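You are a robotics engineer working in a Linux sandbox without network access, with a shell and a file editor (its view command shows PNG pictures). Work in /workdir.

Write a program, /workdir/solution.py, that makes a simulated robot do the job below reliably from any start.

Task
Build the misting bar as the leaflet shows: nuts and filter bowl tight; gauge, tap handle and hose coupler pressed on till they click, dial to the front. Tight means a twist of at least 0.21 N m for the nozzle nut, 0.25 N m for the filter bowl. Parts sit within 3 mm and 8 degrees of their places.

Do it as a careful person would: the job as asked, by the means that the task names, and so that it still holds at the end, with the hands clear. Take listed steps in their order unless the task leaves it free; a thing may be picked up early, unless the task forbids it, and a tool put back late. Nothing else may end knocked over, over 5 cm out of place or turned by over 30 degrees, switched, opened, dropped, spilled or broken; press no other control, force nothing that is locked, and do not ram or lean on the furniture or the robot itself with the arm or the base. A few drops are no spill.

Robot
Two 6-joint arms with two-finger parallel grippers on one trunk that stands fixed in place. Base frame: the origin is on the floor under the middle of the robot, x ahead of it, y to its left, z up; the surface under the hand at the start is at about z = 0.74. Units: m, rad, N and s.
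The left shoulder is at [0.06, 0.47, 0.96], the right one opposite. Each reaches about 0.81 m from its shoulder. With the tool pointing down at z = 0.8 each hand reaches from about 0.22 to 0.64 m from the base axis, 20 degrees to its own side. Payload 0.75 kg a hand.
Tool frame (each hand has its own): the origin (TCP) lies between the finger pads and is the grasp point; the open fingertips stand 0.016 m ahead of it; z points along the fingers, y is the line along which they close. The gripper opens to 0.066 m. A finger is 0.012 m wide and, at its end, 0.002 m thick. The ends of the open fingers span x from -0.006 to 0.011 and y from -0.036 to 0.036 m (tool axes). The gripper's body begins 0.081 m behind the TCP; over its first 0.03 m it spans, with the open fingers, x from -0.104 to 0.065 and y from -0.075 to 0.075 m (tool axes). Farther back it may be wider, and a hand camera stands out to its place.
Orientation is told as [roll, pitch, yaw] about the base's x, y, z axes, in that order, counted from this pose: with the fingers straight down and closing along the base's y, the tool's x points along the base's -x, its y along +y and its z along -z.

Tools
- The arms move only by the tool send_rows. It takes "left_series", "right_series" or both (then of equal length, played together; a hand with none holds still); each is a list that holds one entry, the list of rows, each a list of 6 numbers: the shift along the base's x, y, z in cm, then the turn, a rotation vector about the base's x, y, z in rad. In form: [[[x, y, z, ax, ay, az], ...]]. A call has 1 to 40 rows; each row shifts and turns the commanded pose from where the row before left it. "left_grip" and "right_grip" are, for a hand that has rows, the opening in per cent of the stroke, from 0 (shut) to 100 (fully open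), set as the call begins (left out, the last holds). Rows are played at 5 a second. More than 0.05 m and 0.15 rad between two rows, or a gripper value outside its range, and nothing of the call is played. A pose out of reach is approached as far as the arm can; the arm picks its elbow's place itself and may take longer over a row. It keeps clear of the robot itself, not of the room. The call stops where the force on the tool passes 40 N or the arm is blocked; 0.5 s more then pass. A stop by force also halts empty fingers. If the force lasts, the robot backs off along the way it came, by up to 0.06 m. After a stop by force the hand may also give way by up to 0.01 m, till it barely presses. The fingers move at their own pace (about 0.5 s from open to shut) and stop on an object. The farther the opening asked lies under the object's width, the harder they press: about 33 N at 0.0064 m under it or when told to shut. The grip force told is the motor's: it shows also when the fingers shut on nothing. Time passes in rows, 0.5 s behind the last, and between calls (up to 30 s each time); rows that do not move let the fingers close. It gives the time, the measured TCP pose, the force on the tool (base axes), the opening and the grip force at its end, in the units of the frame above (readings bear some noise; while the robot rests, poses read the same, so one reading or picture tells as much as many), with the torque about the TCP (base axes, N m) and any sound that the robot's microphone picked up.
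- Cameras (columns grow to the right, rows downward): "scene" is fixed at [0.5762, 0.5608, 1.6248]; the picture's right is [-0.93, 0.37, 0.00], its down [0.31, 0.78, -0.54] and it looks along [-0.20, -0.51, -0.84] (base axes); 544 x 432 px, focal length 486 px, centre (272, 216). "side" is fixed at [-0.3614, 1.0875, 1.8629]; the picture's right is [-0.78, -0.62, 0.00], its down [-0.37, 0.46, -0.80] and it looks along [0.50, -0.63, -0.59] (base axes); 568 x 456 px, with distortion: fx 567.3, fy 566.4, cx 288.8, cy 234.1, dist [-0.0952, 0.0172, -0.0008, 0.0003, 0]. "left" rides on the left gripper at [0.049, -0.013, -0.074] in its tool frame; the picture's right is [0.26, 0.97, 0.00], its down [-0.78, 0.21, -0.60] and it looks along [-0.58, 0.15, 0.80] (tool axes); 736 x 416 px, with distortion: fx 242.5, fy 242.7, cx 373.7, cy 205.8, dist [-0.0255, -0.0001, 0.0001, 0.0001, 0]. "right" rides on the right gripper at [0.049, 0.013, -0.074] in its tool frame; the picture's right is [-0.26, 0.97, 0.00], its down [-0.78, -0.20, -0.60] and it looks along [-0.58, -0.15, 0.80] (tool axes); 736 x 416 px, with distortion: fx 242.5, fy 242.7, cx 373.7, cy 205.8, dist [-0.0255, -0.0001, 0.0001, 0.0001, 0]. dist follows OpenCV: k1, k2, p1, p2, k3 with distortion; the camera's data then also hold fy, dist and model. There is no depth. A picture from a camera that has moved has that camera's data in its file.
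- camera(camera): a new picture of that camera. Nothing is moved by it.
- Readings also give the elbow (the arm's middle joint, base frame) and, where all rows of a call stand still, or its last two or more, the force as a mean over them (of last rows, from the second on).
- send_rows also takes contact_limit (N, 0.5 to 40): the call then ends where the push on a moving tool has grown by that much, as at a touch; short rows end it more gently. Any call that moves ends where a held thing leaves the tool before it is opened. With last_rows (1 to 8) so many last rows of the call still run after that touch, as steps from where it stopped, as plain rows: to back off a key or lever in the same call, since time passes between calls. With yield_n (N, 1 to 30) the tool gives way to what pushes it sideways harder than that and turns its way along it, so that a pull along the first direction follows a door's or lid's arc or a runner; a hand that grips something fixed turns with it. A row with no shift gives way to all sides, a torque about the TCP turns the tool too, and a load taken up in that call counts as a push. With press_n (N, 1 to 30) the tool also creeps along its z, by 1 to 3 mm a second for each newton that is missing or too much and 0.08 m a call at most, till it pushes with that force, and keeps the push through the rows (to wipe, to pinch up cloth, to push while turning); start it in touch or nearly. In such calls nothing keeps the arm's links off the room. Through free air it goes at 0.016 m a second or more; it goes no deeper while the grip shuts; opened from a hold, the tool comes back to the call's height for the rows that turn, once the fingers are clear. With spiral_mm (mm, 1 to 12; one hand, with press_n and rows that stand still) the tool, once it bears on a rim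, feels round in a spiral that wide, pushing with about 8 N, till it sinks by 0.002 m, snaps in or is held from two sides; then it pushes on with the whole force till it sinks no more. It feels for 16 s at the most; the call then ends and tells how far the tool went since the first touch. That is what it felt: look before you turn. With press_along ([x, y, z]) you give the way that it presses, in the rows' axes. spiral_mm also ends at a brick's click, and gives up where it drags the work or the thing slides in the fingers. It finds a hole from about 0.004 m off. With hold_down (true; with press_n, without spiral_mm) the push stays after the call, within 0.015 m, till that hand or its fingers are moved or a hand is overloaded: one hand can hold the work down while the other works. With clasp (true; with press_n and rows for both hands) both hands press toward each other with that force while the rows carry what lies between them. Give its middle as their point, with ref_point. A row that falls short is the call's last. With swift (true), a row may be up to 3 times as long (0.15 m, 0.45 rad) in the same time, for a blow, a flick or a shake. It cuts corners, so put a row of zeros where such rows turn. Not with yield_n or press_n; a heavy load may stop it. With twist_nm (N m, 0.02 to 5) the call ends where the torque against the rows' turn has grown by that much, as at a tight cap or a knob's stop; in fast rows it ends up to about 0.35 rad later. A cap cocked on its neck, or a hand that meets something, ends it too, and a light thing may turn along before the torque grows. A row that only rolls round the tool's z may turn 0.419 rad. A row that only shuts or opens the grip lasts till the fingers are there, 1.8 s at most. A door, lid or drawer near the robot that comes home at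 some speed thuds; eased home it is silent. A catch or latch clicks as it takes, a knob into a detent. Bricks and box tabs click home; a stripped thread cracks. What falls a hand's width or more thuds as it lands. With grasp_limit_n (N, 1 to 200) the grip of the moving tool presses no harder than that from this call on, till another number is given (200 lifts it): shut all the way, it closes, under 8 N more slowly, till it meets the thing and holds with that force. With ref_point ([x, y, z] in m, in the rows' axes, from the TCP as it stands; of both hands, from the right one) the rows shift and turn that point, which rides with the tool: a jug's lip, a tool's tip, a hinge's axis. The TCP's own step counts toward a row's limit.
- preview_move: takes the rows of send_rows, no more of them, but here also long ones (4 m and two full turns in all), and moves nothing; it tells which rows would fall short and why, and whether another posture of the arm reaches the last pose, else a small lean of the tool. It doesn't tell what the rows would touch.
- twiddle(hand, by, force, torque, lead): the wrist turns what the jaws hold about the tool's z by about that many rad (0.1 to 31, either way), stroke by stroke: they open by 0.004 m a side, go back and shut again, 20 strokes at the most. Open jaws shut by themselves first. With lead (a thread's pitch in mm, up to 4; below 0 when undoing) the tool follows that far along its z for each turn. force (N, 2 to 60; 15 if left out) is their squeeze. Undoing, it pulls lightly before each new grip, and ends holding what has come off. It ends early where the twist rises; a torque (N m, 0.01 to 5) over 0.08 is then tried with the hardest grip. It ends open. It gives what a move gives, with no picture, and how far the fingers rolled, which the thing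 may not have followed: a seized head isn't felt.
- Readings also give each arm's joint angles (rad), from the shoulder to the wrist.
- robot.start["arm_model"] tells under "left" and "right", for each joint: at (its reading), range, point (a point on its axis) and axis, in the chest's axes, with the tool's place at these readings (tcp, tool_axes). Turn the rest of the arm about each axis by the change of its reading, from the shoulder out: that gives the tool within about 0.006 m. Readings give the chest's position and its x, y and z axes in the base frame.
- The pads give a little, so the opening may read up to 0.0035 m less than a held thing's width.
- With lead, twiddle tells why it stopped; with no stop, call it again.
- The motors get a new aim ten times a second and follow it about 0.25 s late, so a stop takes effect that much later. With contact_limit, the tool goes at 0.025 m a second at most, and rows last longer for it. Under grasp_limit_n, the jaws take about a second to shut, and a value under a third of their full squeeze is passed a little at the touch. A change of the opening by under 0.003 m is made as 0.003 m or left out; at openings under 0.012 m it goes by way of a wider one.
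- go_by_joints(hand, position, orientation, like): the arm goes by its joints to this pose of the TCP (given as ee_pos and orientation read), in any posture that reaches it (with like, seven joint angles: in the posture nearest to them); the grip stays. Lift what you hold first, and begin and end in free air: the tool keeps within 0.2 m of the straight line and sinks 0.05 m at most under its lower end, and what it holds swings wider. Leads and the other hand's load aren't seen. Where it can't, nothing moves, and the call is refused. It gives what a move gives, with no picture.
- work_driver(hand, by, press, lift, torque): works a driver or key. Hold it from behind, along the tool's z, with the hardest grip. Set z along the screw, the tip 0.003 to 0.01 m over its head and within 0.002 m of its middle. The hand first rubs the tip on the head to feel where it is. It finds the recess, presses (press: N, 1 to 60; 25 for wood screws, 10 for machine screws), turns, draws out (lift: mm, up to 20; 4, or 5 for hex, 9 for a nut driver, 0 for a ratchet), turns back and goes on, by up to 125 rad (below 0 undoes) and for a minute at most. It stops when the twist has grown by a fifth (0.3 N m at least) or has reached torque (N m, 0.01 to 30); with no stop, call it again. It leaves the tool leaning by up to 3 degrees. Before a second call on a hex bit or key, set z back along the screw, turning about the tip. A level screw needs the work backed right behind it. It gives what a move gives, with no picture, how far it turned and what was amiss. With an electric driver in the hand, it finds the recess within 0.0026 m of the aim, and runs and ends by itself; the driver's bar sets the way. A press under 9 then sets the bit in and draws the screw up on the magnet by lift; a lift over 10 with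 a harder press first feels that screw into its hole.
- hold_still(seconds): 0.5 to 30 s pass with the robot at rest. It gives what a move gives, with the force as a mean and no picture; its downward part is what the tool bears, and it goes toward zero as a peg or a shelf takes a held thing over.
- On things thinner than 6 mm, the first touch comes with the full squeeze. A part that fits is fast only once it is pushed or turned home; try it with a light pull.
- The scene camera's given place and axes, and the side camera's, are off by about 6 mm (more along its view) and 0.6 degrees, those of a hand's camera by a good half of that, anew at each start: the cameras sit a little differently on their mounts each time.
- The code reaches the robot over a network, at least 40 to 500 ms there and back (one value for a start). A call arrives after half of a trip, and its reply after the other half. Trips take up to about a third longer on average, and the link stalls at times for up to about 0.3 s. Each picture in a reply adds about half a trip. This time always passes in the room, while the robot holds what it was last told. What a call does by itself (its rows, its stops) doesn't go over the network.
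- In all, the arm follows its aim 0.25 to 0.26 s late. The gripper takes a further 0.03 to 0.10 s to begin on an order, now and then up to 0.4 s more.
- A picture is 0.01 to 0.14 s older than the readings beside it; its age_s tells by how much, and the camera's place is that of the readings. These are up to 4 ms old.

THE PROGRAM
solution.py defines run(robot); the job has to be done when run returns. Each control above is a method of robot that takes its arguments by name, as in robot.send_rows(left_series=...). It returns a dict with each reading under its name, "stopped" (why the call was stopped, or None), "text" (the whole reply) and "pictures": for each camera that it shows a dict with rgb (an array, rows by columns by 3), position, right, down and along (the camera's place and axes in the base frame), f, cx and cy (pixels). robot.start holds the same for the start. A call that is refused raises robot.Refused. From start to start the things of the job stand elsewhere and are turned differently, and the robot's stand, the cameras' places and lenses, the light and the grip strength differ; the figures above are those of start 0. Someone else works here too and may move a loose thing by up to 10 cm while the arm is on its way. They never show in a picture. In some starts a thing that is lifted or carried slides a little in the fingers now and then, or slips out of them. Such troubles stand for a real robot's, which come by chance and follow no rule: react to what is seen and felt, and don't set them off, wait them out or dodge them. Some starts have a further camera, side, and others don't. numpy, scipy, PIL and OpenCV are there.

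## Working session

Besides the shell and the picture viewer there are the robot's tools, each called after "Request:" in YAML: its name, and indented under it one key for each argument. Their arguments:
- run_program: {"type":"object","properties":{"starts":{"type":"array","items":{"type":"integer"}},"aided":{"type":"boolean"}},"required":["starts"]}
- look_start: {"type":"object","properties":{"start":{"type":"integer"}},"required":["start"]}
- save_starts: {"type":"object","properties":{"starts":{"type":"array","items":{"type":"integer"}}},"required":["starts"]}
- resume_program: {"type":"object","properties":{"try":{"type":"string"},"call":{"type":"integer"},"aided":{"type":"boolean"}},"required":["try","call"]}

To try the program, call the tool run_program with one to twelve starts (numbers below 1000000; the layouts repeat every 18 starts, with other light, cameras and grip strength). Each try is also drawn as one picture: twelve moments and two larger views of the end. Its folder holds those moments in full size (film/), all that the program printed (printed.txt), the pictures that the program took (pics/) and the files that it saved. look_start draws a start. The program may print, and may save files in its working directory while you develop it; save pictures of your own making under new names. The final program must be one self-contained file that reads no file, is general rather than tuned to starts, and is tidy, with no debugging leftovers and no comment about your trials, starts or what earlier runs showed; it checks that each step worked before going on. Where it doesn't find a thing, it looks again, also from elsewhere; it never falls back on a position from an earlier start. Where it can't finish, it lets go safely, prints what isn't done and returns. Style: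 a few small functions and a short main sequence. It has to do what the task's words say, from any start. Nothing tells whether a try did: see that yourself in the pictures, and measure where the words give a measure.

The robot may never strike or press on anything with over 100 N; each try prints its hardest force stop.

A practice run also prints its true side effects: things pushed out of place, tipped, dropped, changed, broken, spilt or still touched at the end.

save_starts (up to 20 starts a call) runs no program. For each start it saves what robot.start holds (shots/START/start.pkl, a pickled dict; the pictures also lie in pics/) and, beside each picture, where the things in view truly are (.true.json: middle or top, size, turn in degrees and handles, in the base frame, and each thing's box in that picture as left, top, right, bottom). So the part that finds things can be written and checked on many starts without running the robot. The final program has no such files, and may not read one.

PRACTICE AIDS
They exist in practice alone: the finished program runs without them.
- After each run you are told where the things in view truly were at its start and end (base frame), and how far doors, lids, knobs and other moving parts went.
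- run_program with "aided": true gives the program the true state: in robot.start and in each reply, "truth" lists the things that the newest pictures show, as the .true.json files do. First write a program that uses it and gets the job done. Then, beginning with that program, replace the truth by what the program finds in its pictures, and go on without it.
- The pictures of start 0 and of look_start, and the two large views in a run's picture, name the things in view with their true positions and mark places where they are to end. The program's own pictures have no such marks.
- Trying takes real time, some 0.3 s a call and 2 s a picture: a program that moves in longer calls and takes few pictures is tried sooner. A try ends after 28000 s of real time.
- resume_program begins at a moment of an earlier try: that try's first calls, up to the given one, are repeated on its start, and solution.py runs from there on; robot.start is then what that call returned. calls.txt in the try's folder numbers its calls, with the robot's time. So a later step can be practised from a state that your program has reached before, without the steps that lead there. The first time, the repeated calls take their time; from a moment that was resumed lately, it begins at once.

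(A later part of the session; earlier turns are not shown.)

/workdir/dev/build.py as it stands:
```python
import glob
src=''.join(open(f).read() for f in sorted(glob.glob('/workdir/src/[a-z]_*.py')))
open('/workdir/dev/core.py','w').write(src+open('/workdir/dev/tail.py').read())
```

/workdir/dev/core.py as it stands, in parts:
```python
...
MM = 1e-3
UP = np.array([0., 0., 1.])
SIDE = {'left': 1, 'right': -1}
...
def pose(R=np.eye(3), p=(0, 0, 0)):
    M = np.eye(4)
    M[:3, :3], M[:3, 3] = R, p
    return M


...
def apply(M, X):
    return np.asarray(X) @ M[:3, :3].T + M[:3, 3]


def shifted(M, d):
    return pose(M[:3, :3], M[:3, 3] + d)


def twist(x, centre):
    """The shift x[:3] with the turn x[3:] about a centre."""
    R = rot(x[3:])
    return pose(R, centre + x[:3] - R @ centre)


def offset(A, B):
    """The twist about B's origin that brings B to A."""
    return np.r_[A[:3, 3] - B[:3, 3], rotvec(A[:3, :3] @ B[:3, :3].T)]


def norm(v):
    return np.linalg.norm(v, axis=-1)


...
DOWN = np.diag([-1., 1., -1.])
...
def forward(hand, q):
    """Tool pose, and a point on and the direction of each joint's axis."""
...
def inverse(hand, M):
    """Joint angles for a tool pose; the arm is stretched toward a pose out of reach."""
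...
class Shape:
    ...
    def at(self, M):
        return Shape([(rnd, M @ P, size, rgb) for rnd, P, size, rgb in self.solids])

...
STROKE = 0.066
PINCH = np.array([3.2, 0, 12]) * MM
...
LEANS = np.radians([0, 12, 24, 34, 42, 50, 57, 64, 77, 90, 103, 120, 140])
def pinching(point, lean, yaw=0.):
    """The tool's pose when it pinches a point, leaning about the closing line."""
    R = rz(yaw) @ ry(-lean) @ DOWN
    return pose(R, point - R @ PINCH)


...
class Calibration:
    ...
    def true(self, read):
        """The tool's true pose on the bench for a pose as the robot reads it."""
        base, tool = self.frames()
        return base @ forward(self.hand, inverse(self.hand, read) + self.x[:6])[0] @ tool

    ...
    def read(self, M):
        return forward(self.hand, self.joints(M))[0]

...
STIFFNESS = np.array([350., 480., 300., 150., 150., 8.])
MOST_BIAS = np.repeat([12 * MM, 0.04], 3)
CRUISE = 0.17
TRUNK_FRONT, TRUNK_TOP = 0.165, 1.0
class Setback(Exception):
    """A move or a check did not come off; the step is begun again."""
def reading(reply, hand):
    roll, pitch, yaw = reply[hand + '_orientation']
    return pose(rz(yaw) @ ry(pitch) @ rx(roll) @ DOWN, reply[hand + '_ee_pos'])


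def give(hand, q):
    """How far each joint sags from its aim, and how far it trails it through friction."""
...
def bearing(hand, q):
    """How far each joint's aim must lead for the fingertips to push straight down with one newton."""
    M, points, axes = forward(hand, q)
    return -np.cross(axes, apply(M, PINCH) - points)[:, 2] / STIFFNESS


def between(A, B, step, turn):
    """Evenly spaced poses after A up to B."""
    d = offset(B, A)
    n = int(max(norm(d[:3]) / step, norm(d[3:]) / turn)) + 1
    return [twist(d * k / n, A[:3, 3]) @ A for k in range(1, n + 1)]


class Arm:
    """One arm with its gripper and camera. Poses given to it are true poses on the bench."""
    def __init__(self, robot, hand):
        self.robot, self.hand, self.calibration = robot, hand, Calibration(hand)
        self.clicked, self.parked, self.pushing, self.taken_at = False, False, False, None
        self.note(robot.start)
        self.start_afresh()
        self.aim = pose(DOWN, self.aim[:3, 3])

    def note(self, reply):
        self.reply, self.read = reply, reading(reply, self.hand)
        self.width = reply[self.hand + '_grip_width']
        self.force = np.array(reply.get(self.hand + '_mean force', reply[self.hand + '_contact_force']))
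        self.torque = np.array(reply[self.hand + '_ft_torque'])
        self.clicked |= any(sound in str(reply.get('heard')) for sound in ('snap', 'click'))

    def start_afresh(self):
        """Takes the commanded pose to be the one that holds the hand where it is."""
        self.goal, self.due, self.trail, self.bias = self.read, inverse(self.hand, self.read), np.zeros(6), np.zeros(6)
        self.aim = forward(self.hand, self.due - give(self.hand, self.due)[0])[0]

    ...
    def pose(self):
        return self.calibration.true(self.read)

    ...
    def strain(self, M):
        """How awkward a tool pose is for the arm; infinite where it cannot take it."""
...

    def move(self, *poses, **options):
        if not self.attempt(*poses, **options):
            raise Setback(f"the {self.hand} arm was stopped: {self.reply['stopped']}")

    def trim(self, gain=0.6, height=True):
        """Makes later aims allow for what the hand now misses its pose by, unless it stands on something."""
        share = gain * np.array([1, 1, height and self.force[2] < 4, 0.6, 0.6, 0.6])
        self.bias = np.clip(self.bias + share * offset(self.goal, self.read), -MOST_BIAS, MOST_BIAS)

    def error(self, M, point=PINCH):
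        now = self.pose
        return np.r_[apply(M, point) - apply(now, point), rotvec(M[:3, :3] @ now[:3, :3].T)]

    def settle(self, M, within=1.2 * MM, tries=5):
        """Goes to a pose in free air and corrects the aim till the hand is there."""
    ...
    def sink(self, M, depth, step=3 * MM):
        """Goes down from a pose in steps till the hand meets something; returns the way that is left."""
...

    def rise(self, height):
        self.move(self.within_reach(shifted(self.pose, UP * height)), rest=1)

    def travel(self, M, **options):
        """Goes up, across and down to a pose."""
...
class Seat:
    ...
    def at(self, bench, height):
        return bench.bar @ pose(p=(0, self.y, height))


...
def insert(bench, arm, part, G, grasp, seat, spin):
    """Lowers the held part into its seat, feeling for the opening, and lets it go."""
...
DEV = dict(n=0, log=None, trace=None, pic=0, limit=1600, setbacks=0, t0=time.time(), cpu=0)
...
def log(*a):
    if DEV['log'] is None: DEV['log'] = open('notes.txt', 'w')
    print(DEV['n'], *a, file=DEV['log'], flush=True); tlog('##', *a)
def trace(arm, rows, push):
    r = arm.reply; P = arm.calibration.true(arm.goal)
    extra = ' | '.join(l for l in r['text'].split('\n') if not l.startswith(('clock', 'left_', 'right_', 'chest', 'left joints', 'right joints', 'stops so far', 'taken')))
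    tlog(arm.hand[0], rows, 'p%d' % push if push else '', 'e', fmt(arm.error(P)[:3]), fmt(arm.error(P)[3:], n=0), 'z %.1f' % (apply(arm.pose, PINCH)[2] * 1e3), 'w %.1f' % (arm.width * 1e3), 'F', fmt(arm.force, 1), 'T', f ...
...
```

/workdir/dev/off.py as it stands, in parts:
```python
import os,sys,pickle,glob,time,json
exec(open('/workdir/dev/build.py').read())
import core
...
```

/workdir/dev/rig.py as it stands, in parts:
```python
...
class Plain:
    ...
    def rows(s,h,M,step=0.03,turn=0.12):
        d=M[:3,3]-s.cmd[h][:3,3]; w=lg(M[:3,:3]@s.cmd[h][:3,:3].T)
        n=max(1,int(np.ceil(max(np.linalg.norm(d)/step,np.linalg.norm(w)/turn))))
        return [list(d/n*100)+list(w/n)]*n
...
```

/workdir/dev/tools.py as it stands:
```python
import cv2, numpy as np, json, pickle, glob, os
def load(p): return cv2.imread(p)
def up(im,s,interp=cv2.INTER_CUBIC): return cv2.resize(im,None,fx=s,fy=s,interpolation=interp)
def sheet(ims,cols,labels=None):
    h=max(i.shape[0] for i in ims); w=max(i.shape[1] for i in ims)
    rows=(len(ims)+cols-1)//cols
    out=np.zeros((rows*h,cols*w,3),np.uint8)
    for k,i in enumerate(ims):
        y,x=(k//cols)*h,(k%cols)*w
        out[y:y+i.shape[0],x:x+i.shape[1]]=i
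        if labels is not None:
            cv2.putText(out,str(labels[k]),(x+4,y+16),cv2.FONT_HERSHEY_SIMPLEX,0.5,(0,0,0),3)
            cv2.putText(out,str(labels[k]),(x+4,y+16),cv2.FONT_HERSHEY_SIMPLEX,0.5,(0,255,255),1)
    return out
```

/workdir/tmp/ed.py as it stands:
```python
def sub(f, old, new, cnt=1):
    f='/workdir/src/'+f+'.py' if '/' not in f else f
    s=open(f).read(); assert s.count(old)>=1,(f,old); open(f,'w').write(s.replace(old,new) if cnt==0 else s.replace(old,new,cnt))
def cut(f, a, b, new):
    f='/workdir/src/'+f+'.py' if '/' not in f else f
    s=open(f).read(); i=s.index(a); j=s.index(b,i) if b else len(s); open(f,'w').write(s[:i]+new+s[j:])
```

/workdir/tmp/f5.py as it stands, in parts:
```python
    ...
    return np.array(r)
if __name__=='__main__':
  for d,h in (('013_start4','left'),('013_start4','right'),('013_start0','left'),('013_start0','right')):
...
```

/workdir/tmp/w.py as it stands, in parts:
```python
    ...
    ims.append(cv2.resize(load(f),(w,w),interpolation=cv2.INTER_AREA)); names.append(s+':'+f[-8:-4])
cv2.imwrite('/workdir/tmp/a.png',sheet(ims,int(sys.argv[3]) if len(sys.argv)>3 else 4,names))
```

```bash
cd /workdir; cat > tmp/sim.py <<'E'
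import sys; sys.path.insert(0,'/workdir/dev')
from off import *
core.trace=lambda *a:None
class Sim:
    def __init__(s,rng,hand):
        s.rng,s.hand=rng,hand; s.cmd=pose(DOWN,[.35,.2*SIDE[hand],1.0]); s.q=inverse(hand,s.cmd); s.off=rng.normal(0,5e-3,6)*[.5,.7,1,1,1,1]; s.f=rng.uniform(.85,1.1,6); s.n=0; s.log=[]
        s.q=s.q+give(hand,s.q)[0]; s.start=s.reply()
    def reply(s):
        M=forward(s.hand,s.q)[0]; M=twist(s.rng.normal(0,1,6)*np.repeat([1e-4,5e-4],3),M[:3,3])@M; R=M[:3,:3]@DOWN.T; h=s.hand
        return {h+'_orientation':[np.arctan2(R[2,1],R[2,2]),-np.arcsin(R[2,0]),np.arctan2(R[1,0],R[0,0])],h+'_ee_pos':M[:3,3],h+'_grip_width':0.02,h+'_contact_force':[0,0,0],h+'_ft_torque':[0,0,0],'stopped':None,'text':''}
    def send_rows(s,**kw):
        s.n+=1
        for r in kw[s.hand+'_series'][0]:
            r=np.array(r)*[.01,.01,.01,1,1,1]
            if not r.any(): continue
            s.cmd=twist(r,s.cmd[:3,3])@s.cmd
            a=inverse(s.hand,twist(s.rng.normal(0,1,6)*np.repeat([5e-4,2.5e-3],3),s.cmd[:3,3])@s.cmd)+s.off
            sag,play=give(s.hand,s.q); play=play*s.f; s.q=np.clip(s.q,a+sag-play,a+sag+play)
        s.log.append(forward(s.hand,s.q)[0]); return s.reply()
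def trial(Arm,seed,far):
    rng=np.random.default_rng(seed); sim=Sim(rng,'left'); arm=Arm(sim,'left'); res=[]
    for rep in range(6):
        y=rng.choice([.21,.15,.095,.038]); x=far
        for lean in LEANS:
            M=pinching(np.array([x,y,0.087]),lean,-0.7)
            if arm.strain(M)<1.2: break
        arm.travel(pinching(np.array([rng.uniform(-.18,0),.35,0.05]),0.2,-0.4)); arm.settle(pinching(np.array([-.1,.35,0.03]),0.2,-0.4),tries=3)
        arm.travel(shifted(M,UP*.009)); n0=sim.n
        try:
            arm.settle(shifted(M,UP*.005),tries=2); M=shifted(M,rng.normal(0,.8e-3,3))
            arm.settle(M,0.7e-3)
        except Setback: res.append((9,9,9,9,9)); continue
        n1=sim.n; low=min(apply(arm.calibration.true(P),PINCH)[2] for P in sim.log[n0:])-apply(M,PINCH)[2]
        arm.sink(M,0.02); path=np.array([apply(arm.calibration.true(P),PINCH-[0,0,0])+P[:3,:3]@(M[:3,:3].T@[0,0,-0.024]) for P in sim.log[n1-1:]])-apply(M,PINCH)+[0,0,.024]
        k=np.argmax(path[:,2]<-0.003); k=max(k,1); t=np.clip((path[k-1,2]+.003)/(path[k-1,2]-path[k,2]),0,1); at=path[k-1]*(1-t)+path[k]*t
        res.append((n1-n0,sim.n-n1,-low*1e3,norm(at[:2])*1e3,norm(path[:,:2]).max()*1e3))
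    return res
def report(Arm,n=25):
    for far in (-0.05,0.05):
        R=np.array(sum((trial(Arm,s,far) for s in range(n)),[]))
        print('far',far,'settle calls %.1f sink calls %.1f | dip p50 %.1f p90 %.1f max %.1f | mouth err p50 %.2f p90 %.2f max %.2f | path p50 %.1f p90 %.1f'%(R[:,0].mean(),R[:,1].mean(),*np.percentile(R[:,2],[50,90,100]),*np.percentile(R[:,3],[50,90,100]),*np.percentile(R[:,4],[50,90])),'fails',(R[:,3]==9).sum())
if __name__=='__main__': report(core.Arm)
E
time OMP_NUM_THREADS=1 python tmp/sim.py
```

```text
far -0.05 settle calls 5.5 sink calls 7.3 | dip p50 1.5 p90 3.8 max 9.4 | mouth err p50 0.74 p90 1.21 max 9.00 | path p50 2.0 p90 2.6 fails 1
far 0.05 settle calls 5.9 sink calls 7.1 | dip p50 2.3 p90 4.9 max 9.0 | mouth err p50 0.68 p90 1.34 max 9.00 | path p50 2.1 p90 2.8 fails 1
real	0m13.750s
user	0m13.711s
sys	0m0.028s
```

```bash
cd /workdir; cat > tmp/sim2.py <<'E'
import sys; sys.path.insert(0,'/workdir/tmp')
from sim import *
def make(G=0.35,TH=0.15,KEEP=True,UNDER=1.0,ZW=0.4,G2=0.):
  class A(core.Arm):
    def start_afresh(self):
        self.goal, self.due, self.trail = self.read, inverse(self.hand, self.read), np.zeros(6)
        self.bias=getattr(self,'bias',np.zeros(6)); self.band=getattr(self,'band',np.ones(6))
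        self.aim = forward(self.hand, self.due - give(self.hand, self.due)[0]+self.bias)[0]
    def rows_to(self, target, last, push):
        self.goal, start, rows = target, forward(self.hand, self.due)[0], []
        way = [start] + between(start, target, 0.035, 0.125)
        if last and norm(offset(way[-1], way[-2])[:3]) > 12 * MM:
            way[-1:-1] = [twist(offset(way[-1], way[-2]) * t, way[-2][:3, 3]) @ way[-2] for t in (0.55, 0.85)]
        for M in way[1:]:
            q = inverse(self.hand, M)
            (sag, play) = give(self.hand, q); d=q-self.due
            if KEEP: self.trail = np.where(np.abs(d)>TH*play, np.sign(d), np.where(d*self.trail>0,self.trail,0))
            else: self.trail=np.clip(d/(TH*play),-1,1)
            self.due=q; self.play=play
            for aim in between(self.aim, forward(self.hand, q - sag + self.trail*play*self.band*UNDER + self.bias)[0], 0.049, 0.148):
                d = offset(aim, self.aim).round(4)
                self.aim = twist(d, self.aim[:3, 3]) @ self.aim
                rows.append([float(v) for v in np.r_[(d[:3] * 100).round(2), d[3:]]])
        return rows
    def attempt(self,*p,**k):
        self.due=inverse(self.hand,self.read); r=super().attempt(*p,**k)
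        miss=(self.due-inverse(self.hand,self.read))*(np.abs(self.trail)>0.99)
        self.bias+=G*miss; self.band=np.clip(self.band+G2*miss*self.trail/self.play,0.5,1.5); return r
    def trim(self,*a,**k): pass
    def settle(self, M, within=1.2 * MM, tries=4):
        for _ in range(tries):
            self.move(M); d = self.error(M)
            if norm(d[:3] * [1, 1, ZW]) < within and norm(d[3:]) < 0.02: break
  return A
if __name__=='__main__':
  for kw in (dict(),dict(KEEP=False),dict(G=.2),dict(G=.5),dict(TH=.3),dict(TH=.3,KEEP=False),dict(G2=.15,G=.25)):
    print(kw); report(make(**kw))
E
time OMP_NUM_THREADS=1 python tmp/sim2.py
```

```text
{}
far -0.05 settle calls 3.7 sink calls 7.6 | dip p50 0.6 p90 2.4 max 4.5 | mouth err p50 0.59 p90 1.14 max 2.49 | path p50 1.6 p90 2.3 fails 0
far 0.05 settle calls 3.9 sink calls 7.5 | dip p50 0.7 p90 2.6 max 6.3 | mouth err p50 0.60 p90 1.02 max 1.74 | path p50 1.7 p90 2.6 fails 0
{'KEEP': False}
far -0.05 settle calls 3.7 sink calls 7.6 | dip p50 0.5 p90 2.2 max 5.8 | mouth err p50 0.60 p90 1.16 max 2.27 | path p50 1.6 p90 2.4 fails 0
far 0.05 settle calls 4.1 sink calls 7.6 | dip p50 0.8 p90 2.7 max 4.8 | mouth err p50 0.58 p90 1.04 max 2.87 | path p50 1.7 p90 2.7 fails 0
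{'G': 0.2}
far -0.05 settle calls 3.5 sink calls 7.6 | dip p50 0.5 p90 2.4 max 4.0 | mouth err p50 0.61 p90 1.06 max 2.14 | path p50 1.5 p90 2.3 fails 0
far 0.05 settle calls 3.8 sink calls 7.5 | dip p50 0.5 p90 2.2 max 5.5 | mouth err p50 0.53 p90 1.12 max 1.87 | path p50 1.7 p90 2.3 fails 0
{'G': 0.5}
far -0.05 settle calls 3.8 sink calls 7.6 | dip p50 0.6 p90 2.1 max 5.1 | mouth err p50 0.67 p90 1.14 max 1.68 | path p50 1.7 p90 2.6 fails 0
far 0.05 settle calls 4.0 sink calls 7.4 | dip p50 0.7 p90 2.7 max 6.6 | mouth err p50 0.63 p90 1.32 max 1.76 | path p50 1.9 p90 2.8 fails 0
{'TH': 0.3}
far -0.05 settle calls 3.8 sink calls 7.5 | dip p50 0.6 p90 3.1 max 7.3 | mouth err p50 0.61 p90 1.14 max 1.87 | path p50 1.7 p90 2.4 fails 0
far 0.05 settle calls 4.0 sink calls 7.5 | dip p50 0.8 p90 3.4 max 7.5 | mouth err p50 0.55 p90 1.20 max 1.65 | path p50 1.8 p90 2.5 fails 0
{'TH': 0.3, 'KEEP': False}
far -0.05 settle calls 3.9 sink calls 7.7 | dip p50 0.6 p90 2.5 max 3.5 | mouth err p50 0.59 p90 1.17 max 1.70 | path p50 1.7 p90 2.5 fails 0
far 0.05 settle calls 4.3 sink calls 7.7 | dip p50 0.5 p90 2.8 max 4.1 | mouth err p50 0.59 p90 1.20 max 2.05 | path p50 1.7 p90 2.4 fails 0
{'G2': 0.15, 'G': 0.25}
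far -0.05 settle calls 3.8 sink calls 7.6 | dip p50 0.5 p90 2.1 max 7.2 | mouth err p50 0.56 p90 1.24 max 2.17 | path p50 1.6 p90 2.3 fails 0
far 0.05 settle calls 3.9 sink calls 7.6 | dip p50 0.7 p90 2.5 max 4.0 | mouth err p50 0.64 p90 1.19 max 3.09 | path p50 1.6 p90 2.4 fails 0
real	1m23.715s
user	1m23.651s
sys	0m0.032s
```

```bash
cd /workdir; for s in 0 2 13; do grep -A4 'stopped' runs/025_start$s/trace.txt | grep -v -e look -e '##' | cut -c1-135 | head -20; done; grep -h stopped runs/025_start0/trace.txt | cut -c100-400 | head -3
```

```text
228 l 31  e [149.6 -131.2 -61.5] [-100 -67 1648] z 157.7 w 0.0 F [0.5 0.3 0.7] T [0.02 -0.08 0.02] heard: thud | stopped in row 7 (left
229 l 3  e [0.0 0.0 -0.1] [0 -0 0] z 157.8 w 0.0 F [-0.2 0.2 -0.1] T [-0.03 -0.09 0.00] 
230 l 2  e [0.1 0.0 -0.1] [0 -0 0] z 157.8 w 0.0 F [-0.3 0.2 -0.1] T [0.03 -0.07 0.00] 
231 l 5  e [0.8 -0.6 2.6] [-4 -10 5] z 200.2 w 0.0 F [0.3 -0.2 -2.4] T [-0.04 -0.05 0.00] 
232 l 23  e [-0.1 0.5 2.6] [3 2 2] z 174.5 w 66.0 F [0.7 -0.4 0.1] T [-0.04 -0.02 0.01] 
--
383 l 23 p8 e [4.1 0.4 -0.3] [-1 -13 -917] z 63.1 w 28.9 F [-0.7 0.0 4.6] T [0.00 0.16 -0.16] stopped in row 14 (left hand): the torque
384 l 2  e [-0.6 0.3 0.3] [1 -0 -17] z 62.8 w 45.8 F [1.2 -0.9 0.9] T [0.00 0.04 -0.03] 
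385 l 16  e [1.1 -0.9 3.4] [2 -5 -19] z 59.4 w 45.8 F [-4.5 4.4 0.6] T [-0.06 0.00 0.00] 
--
538 l 18 p8 e [0.3 0.4 -0.9] [-14 -12 -151] z 63.7 w 28.3 F [1.3 -1.1 6.1] T [-0.03 -0.01 -0.17] stopped in row 16 (left hand): the tor
539 l 2  e [-0.3 0.1 -0.0] [0 -1 -19] z 63.7 w 46.3 F [1.5 -1.1 1.1] T [0.05 0.06 0.01] 
540 l 17  e [1.0 -1.0 3.2] [-2 -4 -18] z 59.6 w 46.3 F [-4.3 5.0 0.2] T [-0.08 -0.01 0.01] 
--
703 l 20 p8 e [-0.6 -0.3 -2.2] [-21 -19 -923] z 65.0 w 28.3 F [0.3 0.1 0.4] T [-0.21 0.30 -0.18] stopped in row 10 (left hand): the tor
704 l 2  e [-0.0 0.1 0.0] [-3 4 6] z 65.0 w 46.3 F [0.2 -0.3 -0.3] T [0.04 0.04 -0.02] 
705 l 10  e [0.9 -1.5 4.5] [-4 -7 3] z 58.3 w 46.3 F [-2.1 4.4 0.5] T [-0.07 0.01 -0.05] 
--
829 r 21 p8 e [0.2 -0.7 0.5] [4 -1 -843] z 62.3 w 28.3 F [-0.1 0.3 6.1] T [-0.36 0.06 -0.19] stopped in row 13 (right hand): the torque
830 r 2  e [0.6 -0.0 0.7] [-1 1 -11] z 61.6 w 46.3 F [2.0 2.3 0.5] T [-0.08 0.08 -0.01] 
368 l 43 p8 e [-0.6 -0.1 0.6] [1 4 -146] z 62.3 w 28.4 F [-0.3 1.9 0.4] T [-0.16 -0.20 -0.14] stopped in row 40 (left hand): the torque
369 l 2  e [-0.3 -0.5 0.1] [-2 3 -19] z 62.3 w 45.7 F [0.6 -0.1 -1.4] T [0.03 0.04 0.02] 
370 l 41  e [1.1 -1.0 3.5] [-4 3 -13] z 59.3 w 45.7 F [1.9 -1.3 -1.8] T [0.00 -0.04 -0.03] 
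371 l 41  e [1.0 -1.0 3.3] [-4 3 -13] z 59.5 w 45.7 F [1.8 -1.9 -1.5] T [-0.02 -0.01 -0.08] 
--
469 l 26 p8 e [2.5 -1.1 0.9] [-13 -13 -823] z 61.9 w 28.4 F [1.8 -1.2 6.4] T [0.08 0.05 -0.16] stopped in row 19 (left hand): the torqu
470 l 2  e [-0.9 -0.8 0.5] [-3 1 -19] z 61.4 w 45.4 F [2.7 -2.1 0.7] T [0.02 0.12 0.04] 
471 l 19  e [0.6 -1.1 3.1] [-3 -3 -19] z 59.7 w 45.4 F [-1.7 3.2 0.4] T [-0.01 -0.02 -0.03] 
--
595 l 20 p8 e [2.0 -1.4 0.3] [-18 -8 -15] z 62.5 w 28.1 F [-2.3 1.2 1.2] T [0.02 -0.36 0.08] stopped in row 19 (left hand): the torque 
596 l 2  e [-0.2 -0.3 2.0] [0 2 -6] z 60.5 w 46.1 F [2.2 -2.6 -0.0] T [0.03 0.06 0.02] 
597 l 20  e [1.5 0.4 4.5] [-3 -1 -0] z 58.3 w 46.1 F [-2.4 5.7 0.4] T [-0.06 -0.02 -0.04] 
--
726 r 25 p8 e [0.3 -0.1 1.1] [-1 5 -2227] z 61.6 w 28.4 F [0.0 1.2 -4.2] T [-0.15 0.06 -0.14] stopped in row 5 (right hand): the torque
727 r 2  e [0.5 0.2 -1.4] [2 -5 -8] z 63.0 w 46.4 F [-2.3 -1.9 -0.8] T [0.04 -0.06 -0.04] 
728 r 7  e [0.9 -0.7 3.4] [3 -1 -9] z 59.3 w 46.4 F [-4.3 -4.7 0.2] T [0.01 -0.08 -0.01] 
--
900 r 43 p8 e [0.7 -0.5 0.4] [-1 1 1470] z 91.0 w 43.9 F [-1.2 -0.8 2.3] T [0.30 -0.03 -0.19] stopped in row 2 (right hand): the torque
901 r 2  e [-0.5 0.3 -0.0] [1 2 -28] z 91.1 w 60.8 F [-0.0 0.2 0.3] T [0.02 0.00 0.00] 
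902 r 3  e [-0.7 1.7 1.5] [-1 -3 -25] z 90.0 w 60.8 F [-3.0 -2.8 -0.3] T [0.06 -0.05 -0.02] 
436 l 43 p8 e [-0.9 0.0 0.8] [-2 -0 -252] z 62.1 w 28.1 F [3.0 -2.7 2.5] T [0.22 0.15 -0.16] stopped in row 40 (left hand): the torque 
437 l 2  e [0.8 -0.8 0.0] [-2 -2 -28] z 62.0 w 46.0 F [0.4 -0.4 1.7] T [-0.04 -0.09 0.03] 
438 l 41  e [0.8 -0.0 3.3] [-3 -0 -28] z 59.5 w 46.0 F [6.3 -5.1 -0.7] T [0.07 0.04 -0.01] 
439 l 41  e [1.1 -0.3 3.2] [-3 -0 -28] z 59.6 w 46.0 F [6.0 -5.5 -0.9] T [0.06 0.06 0.02] 
--
555 l 21 p8 e [-1.9 1.6 -3.7] [6 -10 -916] z 66.5 w 28.5 F [2.2 -2.0 4.2] T [0.03 0.16 -0.11] stopped in row 13 (left hand): the torque
556 l 2  e [0.4 -1.6 2.3] [-3 1 -6] z 64.3 w 46.4 F [3.0 -2.5 0.4] T [0.05 0.12 0.03] 
557 l 13  e [1.8 -2.0 2.8] [-1 -3 -6] z 60.0 w 46.4 F [-3.1 5.3 0.2] T [-0.04 -0.01 -0.04] 
--
683 r 19 p8 e [5.4 -2.3 1.5] [-1 -2 -1140] z 61.3 w 28.1 F [0.0 0.4 0.6] T [-0.11 -0.31 -0.18] stopped in row 8 (right hand): the torqu
684 r 2  e [-0.5 0.5 0.0] [5 4 -8] z 61.3 w 46.0 F [0.9 0.9 0.1] T [-0.02 0.04 0.00] 
685 r 10  e [0.2 0.8 3.3] [6 -1 -6] z 59.5 w 46.0 F [-4.6 -4.3 0.8] T [0.08 -0.04 -0.01] 
--
723 r 43 p8 e [0.9 0.2 -1.1] [7 -7 1553] z 64.1 w 28.1 F [-0.7 1.2 -0.4] T [-0.10 -0.09 -0.43] stopped in row 3 (right hand): the torqu
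724 r 2  e [-1.1 0.5 0.3] [2 7 -43] z 63.7 w 46.0 F [1.7 2.7 0.1] T [-0.03 0.09 -0.02] 
725 r 3  e [-0.5 1.4 2.4] [4 2 -46] z 60.5 w 46.0 F [5.1 5.2 -0.6] T [0.01 0.02 -0.05] 
--
822 r 43 p8 e [0.2 -0.9 1.5] [-1 10 -154] z 61.4 w 28.5 F [1.5 0.6 0.1] T [-0.03 0.09 -0.16] stopped in row 40 (right hand): the torque
823 r 2  e [0.2 0.1 -0.1] [1 -2 -15] z 61.5 w 45.6 F [-1.3 -1.5 -0.4] T [0.06 -0.07 0.00] 
824 r 41  e [0.7 0.3 3.2] [-3 -4 -18] z 59.6 w 45.6 F [4.1 5.3 -1.5] T [-0.05 0.06 -0.03] 
heard: thud | stopped in row 7 (left hand): the held thing left the tool; the commanded pose is now the measured one
; the commanded pose is now the measured one
ed in row 14 (left hand): the torque grew by the amount asked; the commanded pose is now the measured one
```

```bash
cd /workdir; rm -rf src_old; cp -r src src_old; cd tmp; python - <<'E'
from ed import *
sub('f_move',"MOST_BIAS = np.repeat([12 * MM, 0.04], 3)\n","MOST_BIAS = np.array([0.015, 0.025, 0.03, 0.03, 0.03, 0.06])\n")
sub('f_move',"self.clicked, self.parked, self.pushing, self.taken_at = False, False, False, None","self.clicked, self.parked, self.taken_at = False, False, None")
sub('f_move',"""        self.goal, self.due, self.trail, self.bias = self.read, inverse(self.hand, self.read), np.zeros(6), np.zeros(6)
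""","""        self.due, self.trail, self.bias, self.doubt = inverse(self.hand, self.read), np.zeros(6), np.zeros(6), np.full(6, 3.)
        self.goal = self.read  # DEV
""")
cut('f_move',"    def rows_to(","    def move(",'''    def rows_to(self, target, last, push):
        """Rows to a pose as the robot reads it, allowing for the joints' sag and friction."""
        start, rows = forward(self.hand, self.due)[0], []
        self.goal = target  # DEV
        way = [start] + between(start, target, 0.035, 0.125)
        if last and norm(offset(way[-1], way[-2])[:3]) > 12 * MM:
            way[-1:-1] = [twist(offset(way[-1], way[-2]) * t, way[-2][:3, 3]) @ way[-2] for t in (0.55, 0.85)]
        for M in way[1:]:
            q = inverse(self.hand, M)
            (sag, play), lead = give(self.hand, q), push * bearing(self.hand, q)
            self.due, self.trail = q, np.clip((q - self.due + 0.4 * lead) / (0.15 * play), -1, 1)
            aim = forward(self.hand, q - sag + self.trail * play + self.bias + lead)[0]
            for step in between(self.aim, aim, 0.049, 0.148):
                d = offset(step, self.aim).round(4)
                self.aim = twist(d, self.aim[:3, 3]) @ self.aim
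                rows.append([float(v) for v in np.r_[(d[:3] * 100).round(2), d[3:]]])
        return rows

    def trim(self):
        """Makes later aims allow for what the joints that have just moved miss their angles by."""
        gain = self.doubt / (self.doubt + 1) * (np.abs(self.trail) == 1)
        self.bias = np.clip(self.bias + gain * (self.due - inverse(self.hand, self.read)), -MOST_BIAS, MOST_BIAS)
        self.doubt = (1 - gain) * self.doubt + 0.08 * (gain > 0)

    def attempt(self, *poses, opening=None, rest=0, push=0, **options):
        """Goes through the poses, pushing down with so many newtons; tells whether it was not stopped."""
        self.due, self.parked = inverse(self.hand, self.read), False
        rows = sum((self.rows_to(self.calibration.read(M), M is poses[-1], push) for M in poses), []) + [[0.] * 6] * rest
        if opening is not None:
            options[self.hand + '_grip'] = float(np.clip(opening / STROKE * 100, 0, 100))
        for first in range(0, len(rows), 40):
            self.note(self.robot.send_rows(**{self.hand + '_series': [rows[first:first + 40]]}, **options))
            trace(self, len(rows), push)  # DEV
            if self.reply['stopped'] or 'now the measured one' in self.reply['text']:
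                self.start_afresh()
                return False
        if poses and not push and self.force[2] < 4:
            self.trim()
        return True

''')
cut('f_move','    def trim(self, gain=0.6','    def error(','')
cut('f_move','    def settle(','    def rise(','''    def settle(self, M, within=1.2 * MM, tries=4):
        """Goes to a pose in free air, again and again till the hand is there."""
        for _ in range(tries):
            self.move(M)
            d = self.error(M)
            if (norm(d[:3] * [1, 1, 0.4]) < within and norm(d[3:]) < 0.02) or self.force[2] > 9:
                break
        if norm(d[:3] * [1, 1, 0.6]) > 6 * MM:
            raise Setback(f'the {self.hand} hand does not get to its place')

    def sink(self, M, depth, step=3 * MM):
        """Goes down from a pose in steps till the hand meets something; returns the way that is left."""
        lowest = apply(M, PINCH)[2] - depth
        for down in np.linspace(0, depth + 2 * MM, int(depth / step) + 3)[1:]:
            self.move(shifted(M, -UP * down), rest=2)
            lag = -self.error(shifted(M, -UP * down))[2]
            if self.force[2] > 7 or lag > 6 * MM or (self.force[2] > 4 and lag > 1.5 * MM):
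                break
            if apply(self.pose, PINCH)[2] < lowest + 0.5 * MM:
                break
        return apply(self.pose, PINCH)[2] - lowest

''')
E
cd ..; grep -h 'look bar' runs/025_*/trace.txt | awk '{s=$4; m=$5; if (s>0) {n=m/s; k=(n<60?"a<60":n<130?"b<130":n<250?"c<250":"d"); h[k" "int(s*10)/10]++}} END{for(i in h) print i,h[i]}' | sort | awk '{printf "%s %s:%s  ",$1,$2,$3} END{print ""}'; OMP_NUM_THREADS=1 python tmp/sim.py
```

```text
a<60 0.2:4  a<60 0.3:4  a<60 0.4:3  a<60 0.5:6  a<60 0.6:10  a<60 0.7:14  a<60 0.8:15  a<60 0.9:2  a<60 1:4  b<130 0.4:2  b<130 0.5:3  b<130 0.6:16  b<130 0.7:23  b<130 0.8:3  b<130 0.9:1  c<250 0:2  c<250 0.1:1  c<250 0.2:1  c<250 0.3:1  c<250 0.4:3  c<250 0.5:9  c<250 0.6:59  c<250 0.7:48  c<250 0.8:30  c<250 0.9:2  d 0:31  d 0.1:17  d 0.4:6  d 0.5:32  d 0.6:169  d 0.7:107  d 0.8:21  d 0.9:2  
far -0.05 settle calls 3.6 sink calls 7.6 | dip p50 0.3 p90 2.2 max 4.6 | mouth err p50 0.61 p90 1.10 max 2.23 | path p50 1.6 p90 2.3 fails 0
far 0.05 settle calls 3.9 sink calls 7.6 | dip p50 0.5 p90 2.4 max 5.7 | mouth err p50 0.59 p90 1.05 max 1.71 | path p50 1.7 p90 2.4 fails 0
```

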